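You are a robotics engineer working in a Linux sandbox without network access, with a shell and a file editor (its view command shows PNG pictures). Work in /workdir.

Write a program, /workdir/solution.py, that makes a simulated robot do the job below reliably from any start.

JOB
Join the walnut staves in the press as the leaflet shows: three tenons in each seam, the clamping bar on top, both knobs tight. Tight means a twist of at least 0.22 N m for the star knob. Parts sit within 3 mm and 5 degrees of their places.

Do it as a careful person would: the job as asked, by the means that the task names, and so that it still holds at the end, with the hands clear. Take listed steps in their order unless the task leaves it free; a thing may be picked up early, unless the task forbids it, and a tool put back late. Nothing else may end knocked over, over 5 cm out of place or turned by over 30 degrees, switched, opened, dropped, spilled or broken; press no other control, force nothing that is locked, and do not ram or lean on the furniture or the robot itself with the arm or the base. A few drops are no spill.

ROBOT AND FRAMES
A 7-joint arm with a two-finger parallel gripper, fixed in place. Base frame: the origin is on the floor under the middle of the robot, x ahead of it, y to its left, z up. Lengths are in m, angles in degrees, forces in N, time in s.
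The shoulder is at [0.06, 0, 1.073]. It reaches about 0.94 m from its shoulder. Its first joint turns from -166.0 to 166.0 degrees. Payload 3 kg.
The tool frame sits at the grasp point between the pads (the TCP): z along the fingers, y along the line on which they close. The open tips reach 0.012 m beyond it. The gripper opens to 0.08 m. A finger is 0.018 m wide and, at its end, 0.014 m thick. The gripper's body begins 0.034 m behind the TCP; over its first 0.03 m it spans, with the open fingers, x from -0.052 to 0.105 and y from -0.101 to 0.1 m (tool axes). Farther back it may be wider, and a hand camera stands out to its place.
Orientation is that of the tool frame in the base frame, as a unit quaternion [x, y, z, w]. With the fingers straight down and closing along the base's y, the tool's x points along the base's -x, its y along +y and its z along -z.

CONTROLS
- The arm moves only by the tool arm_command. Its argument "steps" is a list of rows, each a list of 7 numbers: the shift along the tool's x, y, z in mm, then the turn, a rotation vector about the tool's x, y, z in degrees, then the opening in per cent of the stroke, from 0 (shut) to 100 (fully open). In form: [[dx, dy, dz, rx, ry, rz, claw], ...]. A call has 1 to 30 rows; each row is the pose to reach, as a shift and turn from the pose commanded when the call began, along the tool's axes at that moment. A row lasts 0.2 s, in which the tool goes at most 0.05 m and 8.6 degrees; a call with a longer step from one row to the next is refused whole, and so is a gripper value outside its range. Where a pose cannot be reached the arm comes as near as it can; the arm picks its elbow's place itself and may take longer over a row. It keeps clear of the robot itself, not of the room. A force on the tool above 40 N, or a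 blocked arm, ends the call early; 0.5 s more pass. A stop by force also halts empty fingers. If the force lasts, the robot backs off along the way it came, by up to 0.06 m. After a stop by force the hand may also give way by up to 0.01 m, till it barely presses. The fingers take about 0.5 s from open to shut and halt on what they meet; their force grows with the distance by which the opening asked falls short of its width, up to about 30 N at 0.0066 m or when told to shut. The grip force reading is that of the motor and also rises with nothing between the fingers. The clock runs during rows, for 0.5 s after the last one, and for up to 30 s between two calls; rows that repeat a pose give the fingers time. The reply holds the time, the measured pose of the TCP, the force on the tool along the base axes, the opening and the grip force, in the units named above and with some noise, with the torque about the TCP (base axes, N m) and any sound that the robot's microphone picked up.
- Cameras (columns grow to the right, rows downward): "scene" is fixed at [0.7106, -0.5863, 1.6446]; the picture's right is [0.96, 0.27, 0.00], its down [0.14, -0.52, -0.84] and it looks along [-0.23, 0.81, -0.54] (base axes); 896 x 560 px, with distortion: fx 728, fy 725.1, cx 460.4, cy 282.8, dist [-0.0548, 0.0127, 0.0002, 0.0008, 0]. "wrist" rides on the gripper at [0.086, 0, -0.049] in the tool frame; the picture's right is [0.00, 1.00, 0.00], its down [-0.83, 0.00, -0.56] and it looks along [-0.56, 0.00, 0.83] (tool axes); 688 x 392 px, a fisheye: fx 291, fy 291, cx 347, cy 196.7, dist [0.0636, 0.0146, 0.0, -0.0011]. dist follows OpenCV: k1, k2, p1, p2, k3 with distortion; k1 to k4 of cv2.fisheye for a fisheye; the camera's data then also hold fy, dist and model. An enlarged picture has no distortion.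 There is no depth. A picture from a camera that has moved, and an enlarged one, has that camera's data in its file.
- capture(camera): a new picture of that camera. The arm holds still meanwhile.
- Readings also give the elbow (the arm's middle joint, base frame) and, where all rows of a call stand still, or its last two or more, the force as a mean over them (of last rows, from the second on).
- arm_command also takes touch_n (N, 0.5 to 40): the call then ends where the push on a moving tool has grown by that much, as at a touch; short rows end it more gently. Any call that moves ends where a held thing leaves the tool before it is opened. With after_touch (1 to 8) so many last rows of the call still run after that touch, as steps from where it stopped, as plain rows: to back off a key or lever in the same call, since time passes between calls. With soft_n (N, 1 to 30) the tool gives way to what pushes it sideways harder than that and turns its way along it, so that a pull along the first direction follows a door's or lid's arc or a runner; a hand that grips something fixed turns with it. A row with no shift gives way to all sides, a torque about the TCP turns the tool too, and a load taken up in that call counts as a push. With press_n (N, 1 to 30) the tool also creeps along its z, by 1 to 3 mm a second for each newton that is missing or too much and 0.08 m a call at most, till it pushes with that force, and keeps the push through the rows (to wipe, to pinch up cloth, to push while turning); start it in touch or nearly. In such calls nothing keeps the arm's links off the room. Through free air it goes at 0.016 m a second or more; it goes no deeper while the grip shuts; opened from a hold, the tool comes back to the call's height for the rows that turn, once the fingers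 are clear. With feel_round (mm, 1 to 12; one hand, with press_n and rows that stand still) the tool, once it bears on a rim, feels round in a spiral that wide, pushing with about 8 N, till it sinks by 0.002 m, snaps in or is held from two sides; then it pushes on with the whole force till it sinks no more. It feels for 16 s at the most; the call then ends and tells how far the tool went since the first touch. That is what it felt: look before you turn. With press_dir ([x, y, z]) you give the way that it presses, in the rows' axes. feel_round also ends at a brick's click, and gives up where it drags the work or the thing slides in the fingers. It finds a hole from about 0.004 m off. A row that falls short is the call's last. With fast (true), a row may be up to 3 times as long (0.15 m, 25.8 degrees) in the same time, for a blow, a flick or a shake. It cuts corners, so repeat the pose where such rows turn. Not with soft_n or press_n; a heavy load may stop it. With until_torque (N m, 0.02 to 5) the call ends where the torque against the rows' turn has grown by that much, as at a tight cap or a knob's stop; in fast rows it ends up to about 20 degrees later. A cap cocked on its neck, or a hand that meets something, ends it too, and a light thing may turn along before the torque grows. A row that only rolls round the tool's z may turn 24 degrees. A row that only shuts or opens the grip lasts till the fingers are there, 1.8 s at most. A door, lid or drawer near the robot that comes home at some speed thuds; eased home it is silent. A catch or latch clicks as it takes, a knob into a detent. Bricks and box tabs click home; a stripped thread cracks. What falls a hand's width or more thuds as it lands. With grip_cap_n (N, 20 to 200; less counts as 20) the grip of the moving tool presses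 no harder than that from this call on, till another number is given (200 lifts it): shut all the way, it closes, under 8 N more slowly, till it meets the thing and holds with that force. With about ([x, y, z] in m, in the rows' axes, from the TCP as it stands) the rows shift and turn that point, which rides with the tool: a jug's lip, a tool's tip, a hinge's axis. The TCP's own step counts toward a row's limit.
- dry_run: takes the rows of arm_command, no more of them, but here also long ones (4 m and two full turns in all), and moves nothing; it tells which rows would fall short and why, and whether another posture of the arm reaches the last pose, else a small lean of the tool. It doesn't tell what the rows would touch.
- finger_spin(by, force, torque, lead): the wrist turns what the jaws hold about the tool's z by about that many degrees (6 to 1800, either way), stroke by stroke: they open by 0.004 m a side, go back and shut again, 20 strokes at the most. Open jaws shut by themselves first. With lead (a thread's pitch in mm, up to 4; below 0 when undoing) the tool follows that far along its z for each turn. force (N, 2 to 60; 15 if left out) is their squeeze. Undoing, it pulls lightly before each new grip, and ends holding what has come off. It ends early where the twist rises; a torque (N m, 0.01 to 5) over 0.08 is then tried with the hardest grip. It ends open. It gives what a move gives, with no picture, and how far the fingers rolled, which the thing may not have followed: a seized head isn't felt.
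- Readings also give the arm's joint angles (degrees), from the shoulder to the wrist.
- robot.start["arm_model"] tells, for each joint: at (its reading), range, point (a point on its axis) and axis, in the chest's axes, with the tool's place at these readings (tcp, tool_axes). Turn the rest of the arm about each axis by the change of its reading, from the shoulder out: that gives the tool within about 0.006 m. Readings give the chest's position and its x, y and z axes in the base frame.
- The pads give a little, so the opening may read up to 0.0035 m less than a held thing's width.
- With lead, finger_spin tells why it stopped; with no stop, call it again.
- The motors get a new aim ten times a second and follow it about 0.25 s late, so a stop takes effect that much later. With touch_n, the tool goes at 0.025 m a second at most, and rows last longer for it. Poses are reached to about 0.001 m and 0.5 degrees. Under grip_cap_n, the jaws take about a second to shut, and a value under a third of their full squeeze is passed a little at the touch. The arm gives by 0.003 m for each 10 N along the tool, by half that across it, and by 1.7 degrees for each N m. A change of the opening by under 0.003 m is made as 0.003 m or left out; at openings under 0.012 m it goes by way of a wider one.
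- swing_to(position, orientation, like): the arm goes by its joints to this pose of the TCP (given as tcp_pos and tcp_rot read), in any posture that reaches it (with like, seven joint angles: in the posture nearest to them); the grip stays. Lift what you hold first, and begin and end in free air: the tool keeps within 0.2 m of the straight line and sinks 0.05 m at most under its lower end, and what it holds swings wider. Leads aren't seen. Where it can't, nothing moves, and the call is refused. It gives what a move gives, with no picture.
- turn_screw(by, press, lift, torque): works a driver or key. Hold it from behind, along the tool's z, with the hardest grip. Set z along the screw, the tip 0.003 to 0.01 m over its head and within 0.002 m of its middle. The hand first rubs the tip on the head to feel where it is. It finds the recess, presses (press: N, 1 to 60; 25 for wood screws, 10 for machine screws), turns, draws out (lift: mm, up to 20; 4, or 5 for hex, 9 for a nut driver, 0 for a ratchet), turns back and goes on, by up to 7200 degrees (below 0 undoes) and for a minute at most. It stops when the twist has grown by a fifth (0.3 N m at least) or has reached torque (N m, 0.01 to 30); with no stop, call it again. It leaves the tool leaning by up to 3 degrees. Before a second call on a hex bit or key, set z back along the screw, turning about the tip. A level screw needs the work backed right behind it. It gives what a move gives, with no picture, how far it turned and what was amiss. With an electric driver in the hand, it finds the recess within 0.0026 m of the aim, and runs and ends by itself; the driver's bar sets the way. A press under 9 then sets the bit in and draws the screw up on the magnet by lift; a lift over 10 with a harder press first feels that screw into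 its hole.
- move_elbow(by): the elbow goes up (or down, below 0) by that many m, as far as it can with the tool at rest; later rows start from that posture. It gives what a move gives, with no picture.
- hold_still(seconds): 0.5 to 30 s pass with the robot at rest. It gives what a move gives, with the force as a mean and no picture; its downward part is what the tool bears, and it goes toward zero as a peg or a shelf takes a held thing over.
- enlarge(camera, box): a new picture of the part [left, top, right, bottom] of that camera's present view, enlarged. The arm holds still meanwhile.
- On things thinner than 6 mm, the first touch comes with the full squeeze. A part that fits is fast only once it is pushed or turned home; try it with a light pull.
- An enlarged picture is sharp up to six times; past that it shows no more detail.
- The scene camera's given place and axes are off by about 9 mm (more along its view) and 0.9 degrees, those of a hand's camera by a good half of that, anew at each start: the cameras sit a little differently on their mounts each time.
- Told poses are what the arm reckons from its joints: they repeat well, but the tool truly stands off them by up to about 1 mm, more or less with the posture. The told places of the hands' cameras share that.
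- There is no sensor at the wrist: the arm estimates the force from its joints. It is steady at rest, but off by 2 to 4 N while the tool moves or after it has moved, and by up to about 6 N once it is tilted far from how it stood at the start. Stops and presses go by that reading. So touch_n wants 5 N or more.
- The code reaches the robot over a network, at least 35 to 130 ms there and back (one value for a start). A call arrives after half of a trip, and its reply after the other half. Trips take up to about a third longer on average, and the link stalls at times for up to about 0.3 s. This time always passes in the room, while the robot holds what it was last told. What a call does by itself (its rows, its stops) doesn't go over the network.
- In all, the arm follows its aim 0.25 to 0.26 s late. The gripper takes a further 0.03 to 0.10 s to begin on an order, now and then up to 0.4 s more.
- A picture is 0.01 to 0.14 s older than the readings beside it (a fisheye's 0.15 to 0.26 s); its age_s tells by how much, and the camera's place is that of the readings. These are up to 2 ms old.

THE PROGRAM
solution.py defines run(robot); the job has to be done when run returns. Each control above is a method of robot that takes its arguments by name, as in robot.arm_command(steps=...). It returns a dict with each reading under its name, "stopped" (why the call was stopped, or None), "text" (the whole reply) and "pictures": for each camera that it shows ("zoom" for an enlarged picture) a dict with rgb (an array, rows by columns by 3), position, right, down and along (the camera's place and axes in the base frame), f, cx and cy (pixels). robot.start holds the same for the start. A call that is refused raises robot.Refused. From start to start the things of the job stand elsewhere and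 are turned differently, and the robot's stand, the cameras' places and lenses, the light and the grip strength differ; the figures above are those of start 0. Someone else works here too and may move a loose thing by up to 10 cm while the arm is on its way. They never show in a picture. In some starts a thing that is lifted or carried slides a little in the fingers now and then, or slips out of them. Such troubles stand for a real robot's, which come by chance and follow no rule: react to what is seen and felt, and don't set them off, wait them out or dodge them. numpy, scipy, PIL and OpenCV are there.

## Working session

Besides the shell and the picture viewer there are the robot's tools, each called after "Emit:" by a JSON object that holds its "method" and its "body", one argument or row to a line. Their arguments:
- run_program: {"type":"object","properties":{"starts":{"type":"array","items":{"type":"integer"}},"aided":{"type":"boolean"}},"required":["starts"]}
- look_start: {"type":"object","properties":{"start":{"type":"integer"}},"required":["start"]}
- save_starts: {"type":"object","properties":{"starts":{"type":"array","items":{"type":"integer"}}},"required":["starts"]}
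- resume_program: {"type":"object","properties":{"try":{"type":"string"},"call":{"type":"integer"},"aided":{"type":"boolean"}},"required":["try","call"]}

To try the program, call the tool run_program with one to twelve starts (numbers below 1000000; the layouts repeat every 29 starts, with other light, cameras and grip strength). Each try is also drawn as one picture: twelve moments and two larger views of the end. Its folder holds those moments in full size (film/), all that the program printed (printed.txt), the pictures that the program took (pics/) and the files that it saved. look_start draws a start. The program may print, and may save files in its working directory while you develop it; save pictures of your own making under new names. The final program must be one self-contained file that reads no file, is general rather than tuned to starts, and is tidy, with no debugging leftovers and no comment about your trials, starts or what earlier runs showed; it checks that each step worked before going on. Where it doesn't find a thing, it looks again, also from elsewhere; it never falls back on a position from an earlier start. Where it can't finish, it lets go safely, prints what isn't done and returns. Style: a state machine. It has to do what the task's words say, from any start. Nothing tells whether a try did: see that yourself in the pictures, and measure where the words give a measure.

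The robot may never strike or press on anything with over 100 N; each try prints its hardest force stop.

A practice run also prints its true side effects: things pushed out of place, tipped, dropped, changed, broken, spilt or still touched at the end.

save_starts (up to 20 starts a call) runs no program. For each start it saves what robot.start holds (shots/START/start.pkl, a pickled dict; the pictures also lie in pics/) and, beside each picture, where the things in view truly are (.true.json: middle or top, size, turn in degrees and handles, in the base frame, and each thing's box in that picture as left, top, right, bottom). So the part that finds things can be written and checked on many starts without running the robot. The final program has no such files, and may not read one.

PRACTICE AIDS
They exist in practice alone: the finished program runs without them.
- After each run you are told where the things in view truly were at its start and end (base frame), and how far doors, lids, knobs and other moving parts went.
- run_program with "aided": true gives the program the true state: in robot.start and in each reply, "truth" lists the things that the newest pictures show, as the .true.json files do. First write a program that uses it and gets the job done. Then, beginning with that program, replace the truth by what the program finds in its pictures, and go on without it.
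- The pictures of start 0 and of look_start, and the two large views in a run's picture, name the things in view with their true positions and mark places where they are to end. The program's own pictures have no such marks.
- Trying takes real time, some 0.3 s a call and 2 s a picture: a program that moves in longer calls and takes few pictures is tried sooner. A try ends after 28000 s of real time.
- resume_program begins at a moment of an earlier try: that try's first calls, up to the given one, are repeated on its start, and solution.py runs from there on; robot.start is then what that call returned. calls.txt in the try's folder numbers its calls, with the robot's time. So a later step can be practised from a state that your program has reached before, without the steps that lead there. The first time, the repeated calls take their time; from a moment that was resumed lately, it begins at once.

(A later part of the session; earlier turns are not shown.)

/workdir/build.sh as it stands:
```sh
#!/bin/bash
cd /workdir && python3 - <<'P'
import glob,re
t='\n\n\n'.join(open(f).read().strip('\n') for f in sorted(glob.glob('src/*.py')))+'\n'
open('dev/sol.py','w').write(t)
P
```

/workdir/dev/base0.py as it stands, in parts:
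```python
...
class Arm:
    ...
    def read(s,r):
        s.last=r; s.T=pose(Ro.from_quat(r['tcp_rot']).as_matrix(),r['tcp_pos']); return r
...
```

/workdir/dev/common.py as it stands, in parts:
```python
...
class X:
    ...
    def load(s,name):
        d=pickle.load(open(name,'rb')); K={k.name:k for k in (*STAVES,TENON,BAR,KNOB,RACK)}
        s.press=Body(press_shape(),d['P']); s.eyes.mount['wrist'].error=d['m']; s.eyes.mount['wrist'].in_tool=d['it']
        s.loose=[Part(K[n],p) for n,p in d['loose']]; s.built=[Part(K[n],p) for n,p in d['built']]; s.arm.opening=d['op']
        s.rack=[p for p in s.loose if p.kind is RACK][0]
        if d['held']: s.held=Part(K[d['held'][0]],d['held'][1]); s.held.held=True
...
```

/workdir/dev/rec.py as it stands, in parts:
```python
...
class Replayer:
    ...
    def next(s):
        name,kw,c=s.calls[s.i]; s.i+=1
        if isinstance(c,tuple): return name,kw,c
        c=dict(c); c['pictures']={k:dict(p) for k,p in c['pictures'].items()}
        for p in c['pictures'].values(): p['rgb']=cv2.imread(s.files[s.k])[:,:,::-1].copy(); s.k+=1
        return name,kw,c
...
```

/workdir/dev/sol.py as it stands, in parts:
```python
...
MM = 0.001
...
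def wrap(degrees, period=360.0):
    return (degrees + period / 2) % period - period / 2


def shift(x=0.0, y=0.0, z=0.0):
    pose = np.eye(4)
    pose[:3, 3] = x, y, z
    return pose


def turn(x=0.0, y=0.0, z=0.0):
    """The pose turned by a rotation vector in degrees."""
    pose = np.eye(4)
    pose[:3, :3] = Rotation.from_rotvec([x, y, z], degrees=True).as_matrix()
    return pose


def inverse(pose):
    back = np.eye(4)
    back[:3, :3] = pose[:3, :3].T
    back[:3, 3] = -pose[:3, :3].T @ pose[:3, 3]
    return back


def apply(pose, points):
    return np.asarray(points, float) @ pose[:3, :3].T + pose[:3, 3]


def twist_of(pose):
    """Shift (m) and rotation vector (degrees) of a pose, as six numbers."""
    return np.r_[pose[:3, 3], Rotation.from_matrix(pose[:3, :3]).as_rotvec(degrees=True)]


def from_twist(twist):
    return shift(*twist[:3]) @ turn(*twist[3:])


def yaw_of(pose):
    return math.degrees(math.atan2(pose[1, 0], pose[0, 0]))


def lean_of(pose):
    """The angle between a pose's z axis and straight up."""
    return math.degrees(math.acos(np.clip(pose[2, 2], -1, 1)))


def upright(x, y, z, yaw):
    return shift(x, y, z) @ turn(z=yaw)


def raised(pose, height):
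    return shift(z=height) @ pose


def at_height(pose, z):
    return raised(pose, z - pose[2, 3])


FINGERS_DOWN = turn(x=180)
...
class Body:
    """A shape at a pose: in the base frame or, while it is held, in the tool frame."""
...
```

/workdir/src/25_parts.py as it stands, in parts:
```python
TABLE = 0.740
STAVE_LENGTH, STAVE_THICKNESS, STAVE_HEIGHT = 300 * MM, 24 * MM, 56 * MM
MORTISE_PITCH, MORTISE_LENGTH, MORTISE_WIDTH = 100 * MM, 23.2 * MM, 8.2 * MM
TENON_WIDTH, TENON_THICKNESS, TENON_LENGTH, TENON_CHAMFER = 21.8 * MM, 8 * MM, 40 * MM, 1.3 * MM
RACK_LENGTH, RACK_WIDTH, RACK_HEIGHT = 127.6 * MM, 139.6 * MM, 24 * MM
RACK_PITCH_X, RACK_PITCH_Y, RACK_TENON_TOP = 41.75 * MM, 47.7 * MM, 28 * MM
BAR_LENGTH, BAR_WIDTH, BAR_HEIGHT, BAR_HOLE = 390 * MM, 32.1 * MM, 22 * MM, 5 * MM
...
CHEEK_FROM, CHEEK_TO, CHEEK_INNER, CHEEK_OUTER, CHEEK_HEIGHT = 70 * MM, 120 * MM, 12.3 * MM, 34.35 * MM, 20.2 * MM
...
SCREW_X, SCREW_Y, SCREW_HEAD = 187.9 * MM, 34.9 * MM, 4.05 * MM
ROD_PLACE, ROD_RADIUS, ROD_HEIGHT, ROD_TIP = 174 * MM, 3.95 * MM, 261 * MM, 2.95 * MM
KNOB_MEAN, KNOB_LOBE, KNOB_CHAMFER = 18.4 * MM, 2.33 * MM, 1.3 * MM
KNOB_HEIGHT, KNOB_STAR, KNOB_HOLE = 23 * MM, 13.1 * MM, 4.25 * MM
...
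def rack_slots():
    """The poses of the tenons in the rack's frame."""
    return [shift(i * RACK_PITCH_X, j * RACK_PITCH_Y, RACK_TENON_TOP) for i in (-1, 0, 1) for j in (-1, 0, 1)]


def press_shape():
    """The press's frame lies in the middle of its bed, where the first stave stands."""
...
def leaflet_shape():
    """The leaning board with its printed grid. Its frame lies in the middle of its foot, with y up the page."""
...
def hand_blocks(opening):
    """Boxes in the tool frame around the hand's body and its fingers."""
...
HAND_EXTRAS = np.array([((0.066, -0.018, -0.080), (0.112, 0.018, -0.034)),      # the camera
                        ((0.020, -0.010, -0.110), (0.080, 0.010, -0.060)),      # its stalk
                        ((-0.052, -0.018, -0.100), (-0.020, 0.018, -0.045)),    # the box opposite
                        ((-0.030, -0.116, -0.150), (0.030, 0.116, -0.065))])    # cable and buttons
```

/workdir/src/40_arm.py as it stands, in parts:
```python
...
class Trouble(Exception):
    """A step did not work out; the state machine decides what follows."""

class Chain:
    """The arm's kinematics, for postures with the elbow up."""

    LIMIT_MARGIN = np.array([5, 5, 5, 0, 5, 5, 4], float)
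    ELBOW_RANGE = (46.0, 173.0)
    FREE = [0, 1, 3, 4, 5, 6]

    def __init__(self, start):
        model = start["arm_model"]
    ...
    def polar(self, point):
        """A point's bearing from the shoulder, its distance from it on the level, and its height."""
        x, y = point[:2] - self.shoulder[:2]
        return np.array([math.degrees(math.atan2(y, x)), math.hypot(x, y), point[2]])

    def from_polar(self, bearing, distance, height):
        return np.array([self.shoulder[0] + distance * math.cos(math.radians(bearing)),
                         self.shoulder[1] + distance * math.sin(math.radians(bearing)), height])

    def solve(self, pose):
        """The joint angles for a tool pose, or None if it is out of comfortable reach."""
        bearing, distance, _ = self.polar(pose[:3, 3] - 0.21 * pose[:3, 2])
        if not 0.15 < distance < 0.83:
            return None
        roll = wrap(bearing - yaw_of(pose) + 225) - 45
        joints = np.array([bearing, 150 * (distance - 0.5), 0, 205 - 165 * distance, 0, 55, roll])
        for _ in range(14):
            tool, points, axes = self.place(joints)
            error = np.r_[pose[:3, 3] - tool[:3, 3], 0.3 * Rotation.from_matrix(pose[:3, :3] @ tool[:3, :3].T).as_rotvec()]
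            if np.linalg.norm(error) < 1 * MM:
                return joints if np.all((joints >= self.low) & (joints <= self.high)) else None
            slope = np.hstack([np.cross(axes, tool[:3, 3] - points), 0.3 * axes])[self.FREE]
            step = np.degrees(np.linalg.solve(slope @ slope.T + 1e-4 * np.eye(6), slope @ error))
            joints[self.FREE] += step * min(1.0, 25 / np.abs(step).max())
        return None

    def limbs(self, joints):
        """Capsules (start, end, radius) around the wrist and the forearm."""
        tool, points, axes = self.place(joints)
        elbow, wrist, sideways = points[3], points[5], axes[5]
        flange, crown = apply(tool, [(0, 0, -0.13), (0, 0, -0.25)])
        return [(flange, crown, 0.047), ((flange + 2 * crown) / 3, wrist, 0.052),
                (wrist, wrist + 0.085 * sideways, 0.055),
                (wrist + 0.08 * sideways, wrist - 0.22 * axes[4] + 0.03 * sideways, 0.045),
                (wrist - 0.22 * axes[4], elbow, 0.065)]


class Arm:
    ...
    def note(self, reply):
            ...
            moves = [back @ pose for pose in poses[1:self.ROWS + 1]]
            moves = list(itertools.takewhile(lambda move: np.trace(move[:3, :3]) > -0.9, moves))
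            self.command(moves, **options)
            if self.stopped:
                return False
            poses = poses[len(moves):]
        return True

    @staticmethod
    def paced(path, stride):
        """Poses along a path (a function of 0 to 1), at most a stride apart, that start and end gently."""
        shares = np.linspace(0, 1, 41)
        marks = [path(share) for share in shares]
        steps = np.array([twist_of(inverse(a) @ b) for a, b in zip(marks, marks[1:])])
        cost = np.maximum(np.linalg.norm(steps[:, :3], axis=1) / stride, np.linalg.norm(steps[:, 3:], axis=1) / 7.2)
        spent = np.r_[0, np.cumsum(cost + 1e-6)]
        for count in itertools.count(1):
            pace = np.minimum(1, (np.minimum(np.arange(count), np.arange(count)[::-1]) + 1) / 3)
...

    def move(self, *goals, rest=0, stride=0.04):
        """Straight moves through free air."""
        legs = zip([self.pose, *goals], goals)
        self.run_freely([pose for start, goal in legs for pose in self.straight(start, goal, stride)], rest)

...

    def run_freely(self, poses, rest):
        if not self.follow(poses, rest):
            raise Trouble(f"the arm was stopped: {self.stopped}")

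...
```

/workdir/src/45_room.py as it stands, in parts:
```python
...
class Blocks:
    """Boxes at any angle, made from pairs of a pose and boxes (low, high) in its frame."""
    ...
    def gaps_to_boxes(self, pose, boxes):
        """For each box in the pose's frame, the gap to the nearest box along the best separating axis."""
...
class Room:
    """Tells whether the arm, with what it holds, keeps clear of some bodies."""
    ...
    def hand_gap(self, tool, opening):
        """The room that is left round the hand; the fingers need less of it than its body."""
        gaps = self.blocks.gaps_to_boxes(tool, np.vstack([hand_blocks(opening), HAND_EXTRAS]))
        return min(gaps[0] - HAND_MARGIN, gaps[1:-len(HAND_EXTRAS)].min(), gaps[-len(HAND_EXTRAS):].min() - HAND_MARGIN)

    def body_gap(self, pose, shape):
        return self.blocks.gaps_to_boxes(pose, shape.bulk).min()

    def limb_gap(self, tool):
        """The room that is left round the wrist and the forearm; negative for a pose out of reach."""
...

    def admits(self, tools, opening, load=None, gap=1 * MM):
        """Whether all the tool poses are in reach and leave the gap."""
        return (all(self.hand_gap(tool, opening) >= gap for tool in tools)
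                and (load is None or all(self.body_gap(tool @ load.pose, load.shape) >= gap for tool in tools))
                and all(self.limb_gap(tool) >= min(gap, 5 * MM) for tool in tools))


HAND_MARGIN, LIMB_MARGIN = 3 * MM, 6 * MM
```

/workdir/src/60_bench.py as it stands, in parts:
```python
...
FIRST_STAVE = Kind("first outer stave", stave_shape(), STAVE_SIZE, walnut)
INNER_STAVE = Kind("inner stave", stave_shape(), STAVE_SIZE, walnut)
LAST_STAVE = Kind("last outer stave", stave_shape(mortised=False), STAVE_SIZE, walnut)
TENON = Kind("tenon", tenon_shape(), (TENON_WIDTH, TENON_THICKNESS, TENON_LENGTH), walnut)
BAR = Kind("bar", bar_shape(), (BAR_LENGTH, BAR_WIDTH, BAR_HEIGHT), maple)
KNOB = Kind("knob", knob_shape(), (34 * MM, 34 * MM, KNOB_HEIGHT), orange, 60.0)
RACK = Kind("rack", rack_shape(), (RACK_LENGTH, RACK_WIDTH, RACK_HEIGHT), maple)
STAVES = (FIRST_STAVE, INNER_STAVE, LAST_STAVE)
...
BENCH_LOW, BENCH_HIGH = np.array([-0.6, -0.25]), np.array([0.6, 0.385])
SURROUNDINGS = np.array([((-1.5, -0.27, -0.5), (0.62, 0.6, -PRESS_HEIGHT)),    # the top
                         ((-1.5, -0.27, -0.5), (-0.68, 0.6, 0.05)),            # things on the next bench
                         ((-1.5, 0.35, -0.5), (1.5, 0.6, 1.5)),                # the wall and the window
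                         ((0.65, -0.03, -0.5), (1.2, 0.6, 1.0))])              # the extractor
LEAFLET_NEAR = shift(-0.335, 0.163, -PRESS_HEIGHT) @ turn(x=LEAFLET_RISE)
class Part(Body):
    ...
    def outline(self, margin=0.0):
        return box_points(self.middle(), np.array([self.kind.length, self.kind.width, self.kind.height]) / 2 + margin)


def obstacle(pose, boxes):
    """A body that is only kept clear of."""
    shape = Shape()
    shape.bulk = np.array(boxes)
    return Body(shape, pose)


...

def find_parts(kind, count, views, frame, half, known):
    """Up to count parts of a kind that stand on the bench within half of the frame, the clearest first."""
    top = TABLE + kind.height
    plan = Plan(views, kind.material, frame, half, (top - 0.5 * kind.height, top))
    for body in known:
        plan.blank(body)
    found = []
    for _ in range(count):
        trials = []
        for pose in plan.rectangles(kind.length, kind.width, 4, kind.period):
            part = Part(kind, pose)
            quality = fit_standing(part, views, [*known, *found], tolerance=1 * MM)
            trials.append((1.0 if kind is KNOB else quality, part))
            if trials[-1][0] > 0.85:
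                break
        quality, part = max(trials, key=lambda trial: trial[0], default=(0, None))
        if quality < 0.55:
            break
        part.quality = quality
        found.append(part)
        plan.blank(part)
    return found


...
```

```bash
cd /workdir
python3 - <<'E'
p='src/40_arm.py'; t=open(p).read()
t=t.replace('''        bearing, distance, _ = self.polar(pose[:3, 3] - 0.21 * pose[:3, 2])
        if not 0.15 < distance < 0.83:
            return None
''','''        crown = pose[:3, 3] - 0.21 * pose[:3, 2]
        bearing, distance, _ = self.polar(crown)
        along = (crown - self.shoulder) @ pose[:3, 2]
        if distance < 0.15 or math.hypot(np.linalg.norm(crown - self.shoulder - along * pose[:3, 2]) - 0.088, along) > 0.715:
            return None
''')
old=t[t.index('    @staticmethod\n    def paced'):t.index('    def move(self')]
t=t.replace(old,'')
old=t[t.index('    def move(self'):t.index('    def run_freely')]
t=t.replace(old,'''    def move(self, *goals, rest=0, stride=STRIDE):
        """Straight moves through free air."""
        legs = zip([self.pose, *goals], goals)
        self.run_freely([pose for start, goal in legs for pose in straight(start, goal, stride)], rest)

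    def raise_elbow(self):
        """Brings the arm back to the posture that the planner reckons with, while the tool stays."""
        joints = self.chain.solve(self.pose)
        if joints is not None and np.linalg.norm(self.chain.place(joints)[1][3] - self.chain.place(self.joints)[1][3]) > 0.02:
            self.note(self.robot.swing_to(position=self.pose[:3, 3].tolist(), like=joints.tolist(),
                                          orientation=Rotation.from_matrix(self.pose[:3, :3]).as_quat().tolist()))

''')
t=t.replace('''class Chain:''','''STRIDE, TURN_STRIDE = 0.044, 7.6


def paced(path, stride):
    """Poses along a path (a function of 0 to 1), at most a stride apart, that start and end gently."""
    shares = np.linspace(0, 1, 13)
    marks = [path(share) for share in shares]
    steps = np.array([twist_of(inverse(a) @ b) for a, b in zip(marks, marks[1:])])
    cost = np.maximum(np.linalg.norm(steps[:, :3], axis=1) / stride, np.linalg.norm(steps[:, 3:], axis=1) / TURN_STRIDE)
    spent = np.r_[0, np.cumsum(cost + 1e-6)]
    for count in itertools.count(1):
        pace = np.minimum(1, (np.minimum(np.arange(count), np.arange(count)[::-1]) + 0.8) / 2.4)
        if pace.sum() >= spent[-1]:
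            return [path(share) for share in np.interp(np.cumsum(pace) / pace.sum() * spent[-1], spent, shares)]


def straight(start, goal, stride=STRIDE):
    twist = twist_of(inverse(start) @ goal)
    return paced(lambda share: start @ from_twist(twist * share), stride)


class Chain:''')
t=t.replace('''    def limbs(self, joints):''','''    def roll(self, pose):
        """Roughly the angle of the last joint at a tool pose."""
        return wrap(self.polar(pose[:3, 3] - 0.21 * pose[:3, 2])[0] - yaw_of(pose) + 225) - 45

    def sweep(self, start, goal, round_shoulder=False):
        """A way on which the hand turns in the sense that its last joint allows."""
        first, last = self.polar(start[:3, 3]), self.polar(goal[:3, 3])
        estimate = last[0] - first[0] - (self.roll(goal) - self.roll(start))
        spin = estimate + wrap(yaw_of(goal) - yaw_of(start) - estimate)
        tilt = twist_of(inverse(start) @ turn(z=-spin) @ goal)[3:]

        def path(share):
            pose = turn(z=spin * share) @ start @ turn(*(tilt * share))
            pose[:3, 3] = (self.from_polar(*(first + (last - first) * share)) if round_shoulder
                           else start[:3, 3] + (goal[:3, 3] - start[:3, 3]) * share)
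            return pose

        return paced(path, STRIDE)

    def within_reach(self, pose):
        """The pose, drawn toward the shoulder as far as need be; None if that does not help."""
        bearing, distance, height = self.polar(pose[:3, 3])
        pose = pose.copy()
        for nearer in np.arange(0, 0.3, 0.015):
            pose[:3, 3] = self.from_polar(bearing, distance - nearer, height)
            if self.solve(pose) is not None:
                return pose
        return None

    def limbs(self, joints):''')
t=t.replace('''        roll = wrap(bearing - yaw_of(pose) + 225) - 45
        joints = np.array([bearing, 150 * (distance - 0.5), 0, 205 - 165 * distance, 0, 55, roll])''','''        joints = np.array([bearing, 150 * (distance - 0.5), 0, 205 - 165 * distance, 0, 55, self.roll(pose)])''')
open(p,'w').write(t)

p='src/25_parts.py'; t=open(p).read()
t=t.replace("TENON_WIDTH, TENON_THICKNESS, TENON_LENGTH, TENON_CHAMFER = 21.8 * MM, 8 * MM, 40 * MM, 1.3 * MM\n","TENON_WIDTH, TENON_THICKNESS, TENON_LENGTH, TENON_CHAMFER = 21.8 * MM, 8 * MM, 40 * MM, 1.3 * MM\nTENON_OUT = 19.2 * MM\n")
t=t.replace("3.95 * MM, 261 * MM","3.95 * MM, 260.5 * MM")
open(p,'w').write(t)

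p='src/60_bench.py'; t=open(p).read()
t=t.replace('''def find_parts(''','''def find_parts(''')
t+='''

def job_steps():
    """The parts in the leaflet's order, each with its place in the press's frame."""
    steps = []
    for level, kind in enumerate((FIRST_STAVE, INNER_STAVE, INNER_STAVE, LAST_STAVE), 1):
        top = level * STAVE_HEIGHT
        steps.append((kind, shift(z=top)))
        if kind is not LAST_STAVE:
            steps += [(TENON, shift(place * MORTISE_PITCH, 0, top + TENON_OUT)) for place in (-1, 0, 1)]
    steps.append((BAR, shift(z=top + BAR_HEIGHT)))
    return steps + [(KNOB, shift(end * ROD_PLACE, 0, ROD_HEIGHT + KNOB_HEIGHT - KNOB_CATCH)) for end in (-1, 1)]


KNOB_CATCH = 7.5 * MM
STEPS = job_steps()


class Bench:
    """What is known of the things on the bench. The built parts are in the order of the steps."""

    def __init__(self, press, shoulder):
        self.press = press
        self.leaflet = Body(leaflet_shape(), press.pose @ LEAFLET_NEAR)
        self.surroundings = obstacle(press.pose, SURROUNDINGS)
        self.robot = obstacle(shift(*shoulder), [((-0.2, -0.13, -0.6), (0.11, 0.13, 0.12))])
        self.rack = None
        self.loose, self.built = [], []

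    def things(self, *without):
        things = [self.press, self.leaflet, self.rack, *self.loose, *self.built]
        return [thing for thing in things if thing is not None and thing not in without]

    def obstacles(self, *without):
        return [thing for thing in (self.surroundings, self.robot) if thing not in without] + self.things(*without)

    def local(self, pose):
        return inverse(self.press.pose) @ pose

    def support(self):
        """The newest stave, with the place that it should have."""
        staves = [(part, place) for part, (kind, place) in zip(self.built, STEPS) if kind in STAVES]
        return staves[-1] if staves else (self.press, np.eye(4))

    def turns(self):
        """The steps that are still to do, by the kind of part that they take."""
        turns = {}
        for step in range(len(self.built), len(STEPS)):
            turns.setdefault(STEPS[step][0], []).append(step)
        return turns

    def foreseen(self, step, *without):
        """The obstacles that there will be when a step is due."""
        turns = self.turns()
        gone = [part for part in self.loose if turns.get(part.kind, [step])[-1] < step]
        coming = [Part(kind, self.press.pose @ place) for kind, place in STEPS[len(self.built):step]]
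        return self.obstacles(*gone, *without) + coming

    def on_top(self, part, margin):
        """Whether a part lies wholly on the bench top, that far from its edges."""
        corners = apply(inverse(self.press.pose), part.outline())[:, :2]
        return bool(np.all((corners > BENCH_LOW + margin) & (corners < BENCH_HIGH - margin)))
'''
open(p,'w').write(t)
E
cat > src/70_plan.py <<'E'
# ---------------------------------------------------------------- choosing grips, places and routes


class Grip:
    """A way to hold a part: the tool's pose in the part's frame.

    The hand may come in leaning about the part's length; the part then rights itself between the pads.
    A grip that is not firm only serves to slide the part over the bench.
    """

    def __init__(self, kind, offset, depth, yaw, pitch, lean, play):
        self.hold = shift(offset, 0, -depth) @ turn(z=yaw) @ FINGERS_DOWN @ turn(y=pitch)
        self.lean = turn(x=lean)
        self.width = GRIP_WIDTH[kind]
        self.opening = self.width + 2 * play + 0.026 * math.tan(math.radians(abs(lean)))
        self.firm = abs(offset) < 0.08 and depth > -0.005
        self.plain = abs(offset) < 0.04 and not pitch and not lean and depth == GRIP_DEPTHS[kind][0] and play > 0.005
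        self.cost = (abs(offset) / 0.03 + abs(pitch) / 7 + abs(lean) / (2 if kind is TENON else 5)
                     + (GRIP_DEPTHS[kind][0] - depth) / 0.006 + (play < 0.005) + 5 * (not self.firm))

    def on(self, pose):
        return pose @ self.hold @ self.lean


GRIP_WIDTH = {**dict.fromkeys(STAVES, STAVE_THICKNESS), TENON: TENON_THICKNESS, BAR: BAR_WIDTH, KNOB: 37.5 * MM}
GRIP_DEPTHS = {**dict.fromkeys(STAVES, (0.016, 0.008, 0.002)), TENON: (0.004,), BAR: (0.007, 0.002, -0.004, -0.0092),
               KNOB: (0.004, -0.001)}
LOOK_HEIGHT = {**dict.fromkeys(STAVES, 0.09), TENON: 0.055, BAR: 0.11, KNOB: 0.055}
SEAT_DEPTH = {FIRST_STAVE: CHEEK_HEIGHT, INNER_STAVE: TENON_OUT, LAST_STAVE: TENON_OUT, TENON: TENON_LENGTH - TENON_OUT,
              BAR: ROD_HEIGHT - 4 * STAVE_HEIGHT, KNOB: KNOB_CATCH}
HOVER = 0.008


@functools.cache
def grips_for(kind):
    """All grips on a kind of part, the best first."""
    reach = kind.length / 2 - 0.009
    offsets = [0.0] if kind in (TENON, KNOB) else [0, *(side * offset for offset in (0.018, 0.036, 0.054, 0.072, 0.11, reach)
                                                        for side in (1, -1))]
    leans = (0, 3, -3, 6, -6, 9, -9, 12, -12) if kind is TENON else (0, 7, -7, 13, -13, 20, -20)
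    choices = itertools.product(offsets, GRIP_DEPTHS[kind], np.arange(0, 360, kind.period), (0, 12, 24, -8), leans, (0.007, 0.003))
    grips = [Grip(kind, *choice) for choice in choices if choice[1] > -0.005 or not choice[4]]
    return sorted((grip for grip in grips if clears_part(kind, grip)), key=lambda grip: grip.cost)


def clears_part(kind, grip):
    """Whether the hand's body stays off the part that it grips."""
    boxes = np.vstack([hand_blocks(grip.opening)[:1], HAND_EXTRAS])
    return Blocks([(np.eye(4), kind.shape.bulk)]).gaps_to_boxes(grip.hold, boxes).min() > 2 * HAND_MARGIN


class Errand:
    """A part, a grip on it, and where it goes: to its seat in the press, or to a better place on the bench."""

    def __init__(self, part, grip, goal, to_seat=False, slide=False):
        self.part, self.grip, self.goal, self.to_seat, self.slide = part, grip, goal, to_seat, slide


class Planner:
    def __init__(self, chain, bench):
        self.chain, self.bench = chain, bench

    def next_errand(self):
        """The step that is due, unless a part has first to be moved to where the hand can get at it."""
        bench = self.bench
        for kind, steps in sorted(bench.turns().items(), key=lambda item: -item[1][0]):
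            parts = [part for part in bench.loose if part.kind is kind]
            if kind is not TENON:
                parts.sort(key=lambda part: self.fetch(part, steps[-1]) is not None)
                for part, step in zip(parts, steps):
                    errand = self.fetch(part, step) is None and self.shift_aside(part, step)
                    if errand:
                        return errand
        step = len(bench.built)
        kind = STEPS[step][0]
        last = bench.turns()[kind][-1]
        errands = filter(None, (self.fetch(part, step) for part in bench.loose if part.kind is kind))
        return min(errands, key=lambda errand: (kind is TENON or self.fetch(errand.part, last) is not None, errand.grip.cost),
                   default=None)

    def takes(self, obstacles, kind, pose, grips, gap=0.5 * MM):
        """Those of the grips with which a part at a pose can be reached and lifted."""
        room = Room(self.chain, obstacles)
        beside = Room(self.chain, [body for body in obstacles if body not in (self.bench.surroundings, self.bench.rack)])
        for grip in grips:
            tool = grip.on(pose)
            column = [raised(tool, height) for height in np.linspace(0, LOOK_HEIGHT[kind], 4)]
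            if (self.chain.may_reach(tool) and room.admits(column, grip.opening, gap=gap)
                    and beside.body_gap(tool @ inverse(grip.hold), kind.shape) > -2 * MM):
                yield grip

    def seats(self, step):
        """The poses that a step's part may have in the press."""
        kind, place = STEPS[step]
        return [self.bench.press.pose @ place @ turn(z=yaw) for yaw in np.arange(0, 360, 30 if kind is KNOB else 180)]

    def seat_for(self, room, step, hold, width, gap=2 * MM, near=None):
        """A seat on which a part, held in the given way, can be set; of several, the one with the least turning."""
        kind = STEPS[step][0]
        if kind is KNOB and lean_of(hold @ FINGERS_DOWN) > 4:
            return None
        heights = np.linspace(0, SEAT_DEPTH[kind] + HOVER, 3)
        wanted = KNOB_START_ROLL if kind is KNOB else -45 if near is None else self.chain.roll(near)
        for seat in sorted(self.seats(step), key=lambda seat: abs(self.chain.roll(seat @ hold) - wanted)):
            if room.admits([raised(seat @ hold, height) for height in heights], width + 0.014, gap=gap):
                return seat
        return None

    def fetch(self, part, step, pose=None, plain=False):
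        """The best way to bring a part to its seat when a step is due, or None."""
        pose = part.pose if pose is None else pose
        obstacles = self.bench.foreseen(step, part)
        room, seats = Room(self.chain, obstacles), {}
        grips = [grip for grip in grips_for(part.kind) if (grip.plain if plain else grip.firm)]
        for grip in self.takes(obstacles, part.kind, pose, grips, 5 * MM if plain and part.kind in STAVES else 0.5 * MM):
            key = grip.hold.tobytes()
            if key not in seats:
                seats[key] = self.seat_for(room, step, grip.hold, grip.width, near=grip.on(pose))
            if seats[key] is not None:
                return Errand(part, grip, seats[key], to_seat=True)
        return None

    def free_places(self, part):
        """Free places on the bench, the nearest first, each with whether it is a mere shift."""
        bench, here = self.bench, upright(*part.pose[:2, 3], TABLE + part.kind.height, yaw_of(part.pose))
        places = [(far, bench.press.pose @ turn(z=way) @ shift(far) @ turn(z=-way) @ bench.local(here), True)
                  for far in np.arange(0.02, 0.15, 0.02) for way in range(0, 360, 30)]
        for x, y, yaw in itertools.product(np.arange(-0.52, 0.53, 0.04), np.arange(-0.2, 0.2, 0.03), (0, 90)):
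            pose = at_height(bench.press.pose @ upright(x, y, 0, yaw), here[2, 3])
            places.append((0.15 + np.linalg.norm(pose[:3, 3] - here[:3, 3]), pose, False))
        room = Room(self.chain, bench.obstacles(part, bench.surroundings))
        for _, pose, shifted in sorted(places, key=lambda place: place[0]):
            if bench.on_top(Part(part.kind, pose), 0.015) and room.body_gap(pose, part.shape) > 0.01:
                yield pose, shifted

    def shift_aside(self, part, step):
        """A way to move a part to where it can be fetched when its step is due, or at least gripped firmly."""
        obstacles = self.bench.obstacles(part)
        grips = list(itertools.islice(self.takes(obstacles, part.kind, part.pose, grips_for(part.kind)), 40))
        if not grips:
            return None
        room = Room(self.chain, obstacles)
        tests = [lambda pose: self.fetch(part, step, pose, plain=True), lambda pose: self.fetch(part, step, pose)]
        if not any(grip.firm for grip in grips):
            firm = [grip for grip in grips_for(part.kind) if grip.firm and grip.cost < 4]
            tests.append(lambda pose: next(self.takes(obstacles, part.kind, pose, firm), None))
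        for test in tests:
            for pose, shifted in self.free_places(part):
                errands = (self.move_to(room, part, grip, pose @ turn(z=yaw), shifted and not yaw)
                           for grip in grips for yaw in np.arange(0, 360, part.kind.period))
                errand = (shifted or any(grip.firm for grip in grips)) and test(pose) and next(filter(None, errands), None)
                if errand:
                    return errand
        return None

    def move_to(self, room, part, grip, pose, shifted):
        """The errand that slides or carries a part to a pose with a grip, if there is room for it."""
        if not (shifted or grip.firm):
            return None
        tool = pose @ grip.hold
        if not room.admits([raised(tool, height) for height in np.linspace(0, LOOK_HEIGHT[part.kind], 4)], grip.opening):
            return None
        if shifted:
            way = straight(raised(grip.on(part.pose), SLIDE_LIFT), raised(tool, SLIDE_LIFT), 0.015)
            beside = Room(self.chain, self.bench.obstacles(part, self.bench.surroundings))
            least = min(beside.body_gap(part.pose, part.shape), 3 * MM) - 1 * MM
            if room.admits(way, grip.width) and all(beside.body_gap(at @ inverse(grip.hold), part.shape) > least for at in way):
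                return Errand(part, grip, pose, slide=True)
        return Errand(part, grip, pose) if grip.firm else None

    def route(self, start, goal, opening, load=None):
        """Poses from a start to a goal, both in free air: as low as may be, round the front of the press or over it."""
        room = Room(self.chain, self.bench.obstacles())
        hang = 0.03 if load is None else max(tool[2, 3] - apply(tool, load.outline())[:, 2].min() for tool in (start, goal))
        lowest = max(start[2, 3], goal[2, 3], TABLE + STAVE_HEIGHT + 0.02 + hang)
        over_all = max(lowest, self.bench.press.pose[2, 3] + ROD_HEIGHT + KNOB_HEIGHT + 0.015 + hang)
        for need in (0.012, 0.004):
            for level in np.linspace(lowest, over_all, 1 + math.ceil((over_all - lowest) / 0.06)):
                ends = [self.chain.within_reach(at_height(pose, level)) for pose in (start, goal)]
                if any(end is None for end in ends):
                    continue
                rise, drop = straight(start, ends[0]), straight(ends[1], goal)
                if not room.admits(rise + drop, opening, load, gap=0.0):
                    continue
                for front in (None, -0.135, -0.17, -0.21):
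                    across = self.across(*ends, front)
                    spare = [min(np.linalg.norm(pose[:2, 3] - end[:2, 3]) for end in ends) for pose in across]
                    if room.admits(across, opening, load, gap=np.minimum(0.15 * np.array(spare), need)):
                        return [rise, across, drop]
        raise Trouble("there is no free way for the hand")

    def across(self, start, goal, front):
        """A level way, straight or through a lane that far in front of the press."""
        stops = [start, goal]
        if front is not None:
            away = self.bench.press.pose[:3, 1]
            stops[1:1] = [shift(*(away * min(front - self.bench.local(pose)[1, 3], 0))) @ pose for pose in stops]
        return [pose for first, last in zip(stops, stops[1:]) for pose in self.chain.sweep(first, last)]


SLIDE_LIFT = 2.5 * MM
KNOB_START_ROLL = -170.0
E
python3 - <<'E'
p='/workdir/src/40_arm.py'; t=open(p).read()
old=t[t.index('    def solve(self, pose):'):t.index('        joints = np.array([bearing, 150')]
t=t.replace(old,'''    def may_reach(self, pose):
        """A quick test of the wrist's distance from the shoulder."""
        crown = pose[:3, 3] - 0.21 * pose[:3, 2] - self.shoulder
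        along = crown @ pose[:3, 2]
        return math.hypot(*crown[:2]) > 0.15 and math.hypot(math.sqrt(crown @ crown - along ** 2) - 0.088, along) < 0.715

    def solve(self, pose):
        """The joint angles for a tool pose, or None if it is out of comfortable reach."""
        if not self.may_reach(pose):
            return None
        bearing, distance, _ = self.polar(pose[:3, 3] - 0.21 * pose[:3, 2])
''')
open(p,'w').write(t)
p='/workdir/src/45_room.py'; t=open(p).read()
old=t[t.index('    def admits'):t.index('HAND_MARGIN, LIMB')]
t=t.replace(old,'''    def admits(self, tools, opening, load=None, gap=0.5 * MM):
        """Whether all the tool poses are in reach and leave the gap (one for all, or one for each)."""
        tests = list(zip(tools, np.broadcast_to(gap, len(tools))))
        return (all(self.hand_gap(tool, opening) >= gap for tool, gap in tests)
                and (load is None or all(self.body_gap(tool @ load.pose, load.shape) >= gap for tool, gap in tests))
                and all(self.limb_gap(tool) >= min(gap, 5 * MM) for tool, gap in tests))


''')
open(p,'w').write(t)
E
./build.sh
cat > dev/t_plan.py <<'E'
from dbg import *
import time
L=pickle.load(open('dev/layouts.pkl','rb'))
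def world(s,rng=None):
    P,T=L[s]; st=pickle.load(open(f'shots/{s}/start.pkl','rb')); ch=Chain(st)
    b=Bench(Body(press_shape(),P.copy()),ch.shoulder)
    if s==9: b.leaflet.pose=P@shift(0.06)@LEAFLET_NEAR
    ten=[t for t in T if 'tenon' in t['name']]; c=np.mean([t['centre'] for t in ten],0)
    b.rack=Part(RACK,upright(*c[:2],TABLE+RACK_HEIGHT,ten[0]['yaw'])); b.loose=[Part(TENON,b.rack.pose@k) for k in rack_slots()]
    outer=[FIRST_STAVE,LAST_STAVE]
    for t in T:
        n=t['name']
        if 'tenon' in n: continue
        k=outer.pop(0) if 'outer' in n else INNER_STAVE if 'inner' in n else BAR if 'bar' in n else KNOB
        b.loose.append(Part(k,upright(*t['centre'][:2],TABLE+k.height,t['yaw'])))
    return ch,b
def describe(e,b):
    g=e.grip; tw=twist_of(inverse(turn(z=yaw_of(g.hold))@FINGERS_DOWN)@g.hold)
    d=f"{e.part.kind.name[:5]}"
    x=[f'o{g.hold[0,3]*1000:.0f}'*bool(g.hold[0,3]),f'p{tw[4]:.0f}'*(abs(tw[4])>1),f'l{twist_of(g.lean)[3]:.0f}'*(abs(twist_of(g.lean)[3])>1),f'd{-g.hold[2,3]*1000:.0f}'*(abs(-g.hold[2,3]-GRIP_DEPTHS[e.part.kind][0])>1e-6)]
    d+=''.join(x)
    if not e.to_seat:
        a,c=b.local(e.part.pose),b.local(e.goal); d='['+d+(' slide' if e.slide else ' carry')+f" {a[0,3]:.2f},{a[1,3]:.2f}>{c[0,3]:.2f},{c[1,3]:.2f},{yaw_of(c):.0f}]"
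    return d
def simulate(ch,b,routes=True,hook=None):
    pl=Planner(ch,b); out=[]; tool=b.press.pose@shift(0,0,0.35)@FINGERS_DOWN; t0=time.time(); rows=0
    for n in range(30):
        if len(b.built)==len(STEPS): break
        if hook: hook(b,n)
        e=pl.next_errand()
        if not e: out.append('STUCK at '+STEPS[len(b.built)][0].name); break
        d=describe(e,b); part=e.part; k=part.kind
        try:
            if routes: r=pl.route(tool,raised(e.grip.on(part.pose),LOOK_HEIGHT[k]),e.grip.opening); rows+=sum(map(len,r))
            b.loose.remove(part); tool=raised(e.grip.on(part.pose),0.035); part.pose=inverse(e.grip.hold)
            goal=raised(e.goal@e.grip.hold,SEAT_DEPTH[k]+HOVER if e.to_seat else 0.03)
            if routes and not e.slide:
                r=pl.route(tool,goal,e.grip.width,part); rows+=sum(map(len,r)); z=r[1][0][2,3]; y=min(b.local(p)[1,3] for p in r[1])
                if z-max(goal[2,3],0.87)>0.02: d+=f'^{z:.2f}'
        except Trouble as t: d+=' NOROUTE'; part in b.loose and b.loose.remove(part); goal=raised(e.goal@e.grip.hold,0.05)
        part.pose=e.goal; (b.built if e.to_seat else b.loose).append(part); tool=raised(e.goal@e.grip.hold,LOOK_HEIGHT[k])
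        if d!='tenon': out.append(d)
    return ' '.join(out)+f' ({time.time()-t0:.0f}s, {rows} rows)'
if __name__=='__main__':
    for s in (map(int,sys.argv[1:]) if sys.argv[1:] else range(29)):
        print(s,simulate(*world(s)),flush=True)
E
timeout 550 python3 dev/t_plan.py 0 1 2 3
```

```text
Traceback (most recent call last):
  File "/workdir/dev/t_plan.py", line 46, in <module>
    print(s,simulate(*world(s)),flush=True)
            ~~~~~~~~^^^^^^^^^^^
  File "/workdir/dev/t_plan.py", line 32, in simulate
    d=describe(e,b); part=e.part; k=part.kind
  File "/workdir/dev/t_plan.py", line 20, in describe
    x=[f'o{g.hold[0,3]*1000:.0f}'*bool(g.hold[0,3]),f'p{tw[4]:.0f}'*(abs(tw[4])>1),f'l{twist_of(g.lean)[3]:.0f}'*(abs(twist_of(g.lean)[3])>1),f'd{-g.hold[2,3]*1000:.0f}'*(abs(-g.hold[2,3]-GRIP_DEPTHS[e.part.kind][0])>1e-6)]
                                                    ~~~~~~~~~~~~~~~^^~~~~~~~~~~~~~
TypeError: can't multiply sequence by non-int of type 'numpy.bool'
```

```bash
cd /workdir && ls -la src dev && cat build.sh
```

```text
dev:
total 2748
drwxr-xr-x 3 agent agent    4096 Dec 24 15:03 .
drwxr-xr-x 9 agent agent    4096 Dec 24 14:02 ..
drwxr-xr-x 2 agent agent    4096 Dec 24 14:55 __pycache__
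-rw-r--r-- 1 agent agent    1933 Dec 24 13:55 base0.py
-rw-r--r-- 1 agent agent    1510 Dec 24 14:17 cal.py
-rw-r--r-- 1 agent agent    1056 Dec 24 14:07 col.py
-rw-r--r-- 1 agent agent    9498 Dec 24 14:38 common.py
-rw-r--r-- 1 agent agent    1857 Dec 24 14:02 dbg.py
-rw-r--r-- 1 agent agent    1801 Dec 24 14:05 dims.py
-rw-r--r-- 1 agent agent    1481 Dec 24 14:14 exp1.py
-rw-r--r-- 1 agent agent    1693 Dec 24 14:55 exp2.py
-rw-r--r-- 1 agent agent   81974 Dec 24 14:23 layouts.pkl
-rw-r--r-- 1 agent agent    1729 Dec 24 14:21 layouts.py
-rw-r--r-- 1 agent agent    1135 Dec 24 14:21 layouts2.py
-rw-r--r-- 1 agent agent    1041 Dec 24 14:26 leaf.py
-rw-r--r-- 1 agent agent     600 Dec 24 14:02 m0.pkl
-rw-r--r-- 1 agent agent    1623 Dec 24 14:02 meas0.py
-rw-r--r-- 1 agent agent     576 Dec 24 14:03 meas1.py
-rw-r--r-- 1 agent agent     647 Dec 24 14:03 meas2.py
-rw-r--r-- 1 agent agent    2290 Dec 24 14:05 meas3.py
-rw-r--r-- 1 agent agent     783 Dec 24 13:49 mont.py
-rw-r--r-- 1 agent agent    2600 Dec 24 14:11 rec.py
-rw-r--r-- 1 agent agent 2532276 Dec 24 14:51 rec2.pkl
-rw-r--r-- 1 agent agent     392 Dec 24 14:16 show1.py
-rw-r--r-- 1 agent agent     593 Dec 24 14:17 show2.py
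-rw-r--r-- 1 agent agent    1122 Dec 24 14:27 show3.py
-rw-r--r-- 1 agent agent   67402 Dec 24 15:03 sol.py
-rw-r--r-- 1 agent agent     948 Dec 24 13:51 stats.py
-rw-r--r-- 1 agent agent     584 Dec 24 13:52 stats2.py
-rw-r--r-- 1 agent agent    2827 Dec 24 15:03 t_plan.py
-rw-r--r-- 1 agent agent    1248 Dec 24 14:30 t_survey.py

src:
total 100
drwxr-xr-x 2 agent agent  4096 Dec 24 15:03 .
drwxr-xr-x 9 agent agent  4096 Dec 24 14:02 ..
-rw-r--r-- 1 agent agent   509 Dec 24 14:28 00_head.py
-rw-r--r-- 1 agent agent  1567 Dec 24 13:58 10_geometry.py
-rw-r--r-- 1 agent agent  4692 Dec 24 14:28 20_shapes.py
-rw-r--r-- 1 agent agent  6963 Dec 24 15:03 25_parts.py
-rw-r--r-- 1 agent agent 13491 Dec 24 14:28 30_vision.py
-rw-r--r-- 1 agent agent  9171 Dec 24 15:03 40_arm.py
-rw-r--r-- 1 agent agent  3699 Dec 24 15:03 45_room.py
-rw-r--r-- 1 agent agent  2430 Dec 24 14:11 50_eyes.py
-rw-r--r-- 1 agent agent  4665 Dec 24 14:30 55_find.py
-rw-r--r-- 1 agent agent  8421 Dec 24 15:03 60_bench.py
-rw-r--r-- 1 agent agent 11778 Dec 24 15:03 70_plan.py
#!/bin/bash
cd /workdir && python3 - <<'P'
import glob,re
t='\n\n\n'.join(open(f).read().strip('\n') for f in sorted(glob.glob('src/*.py')))+'\n'
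open('dev/sol.py','w').write(t)
P
```

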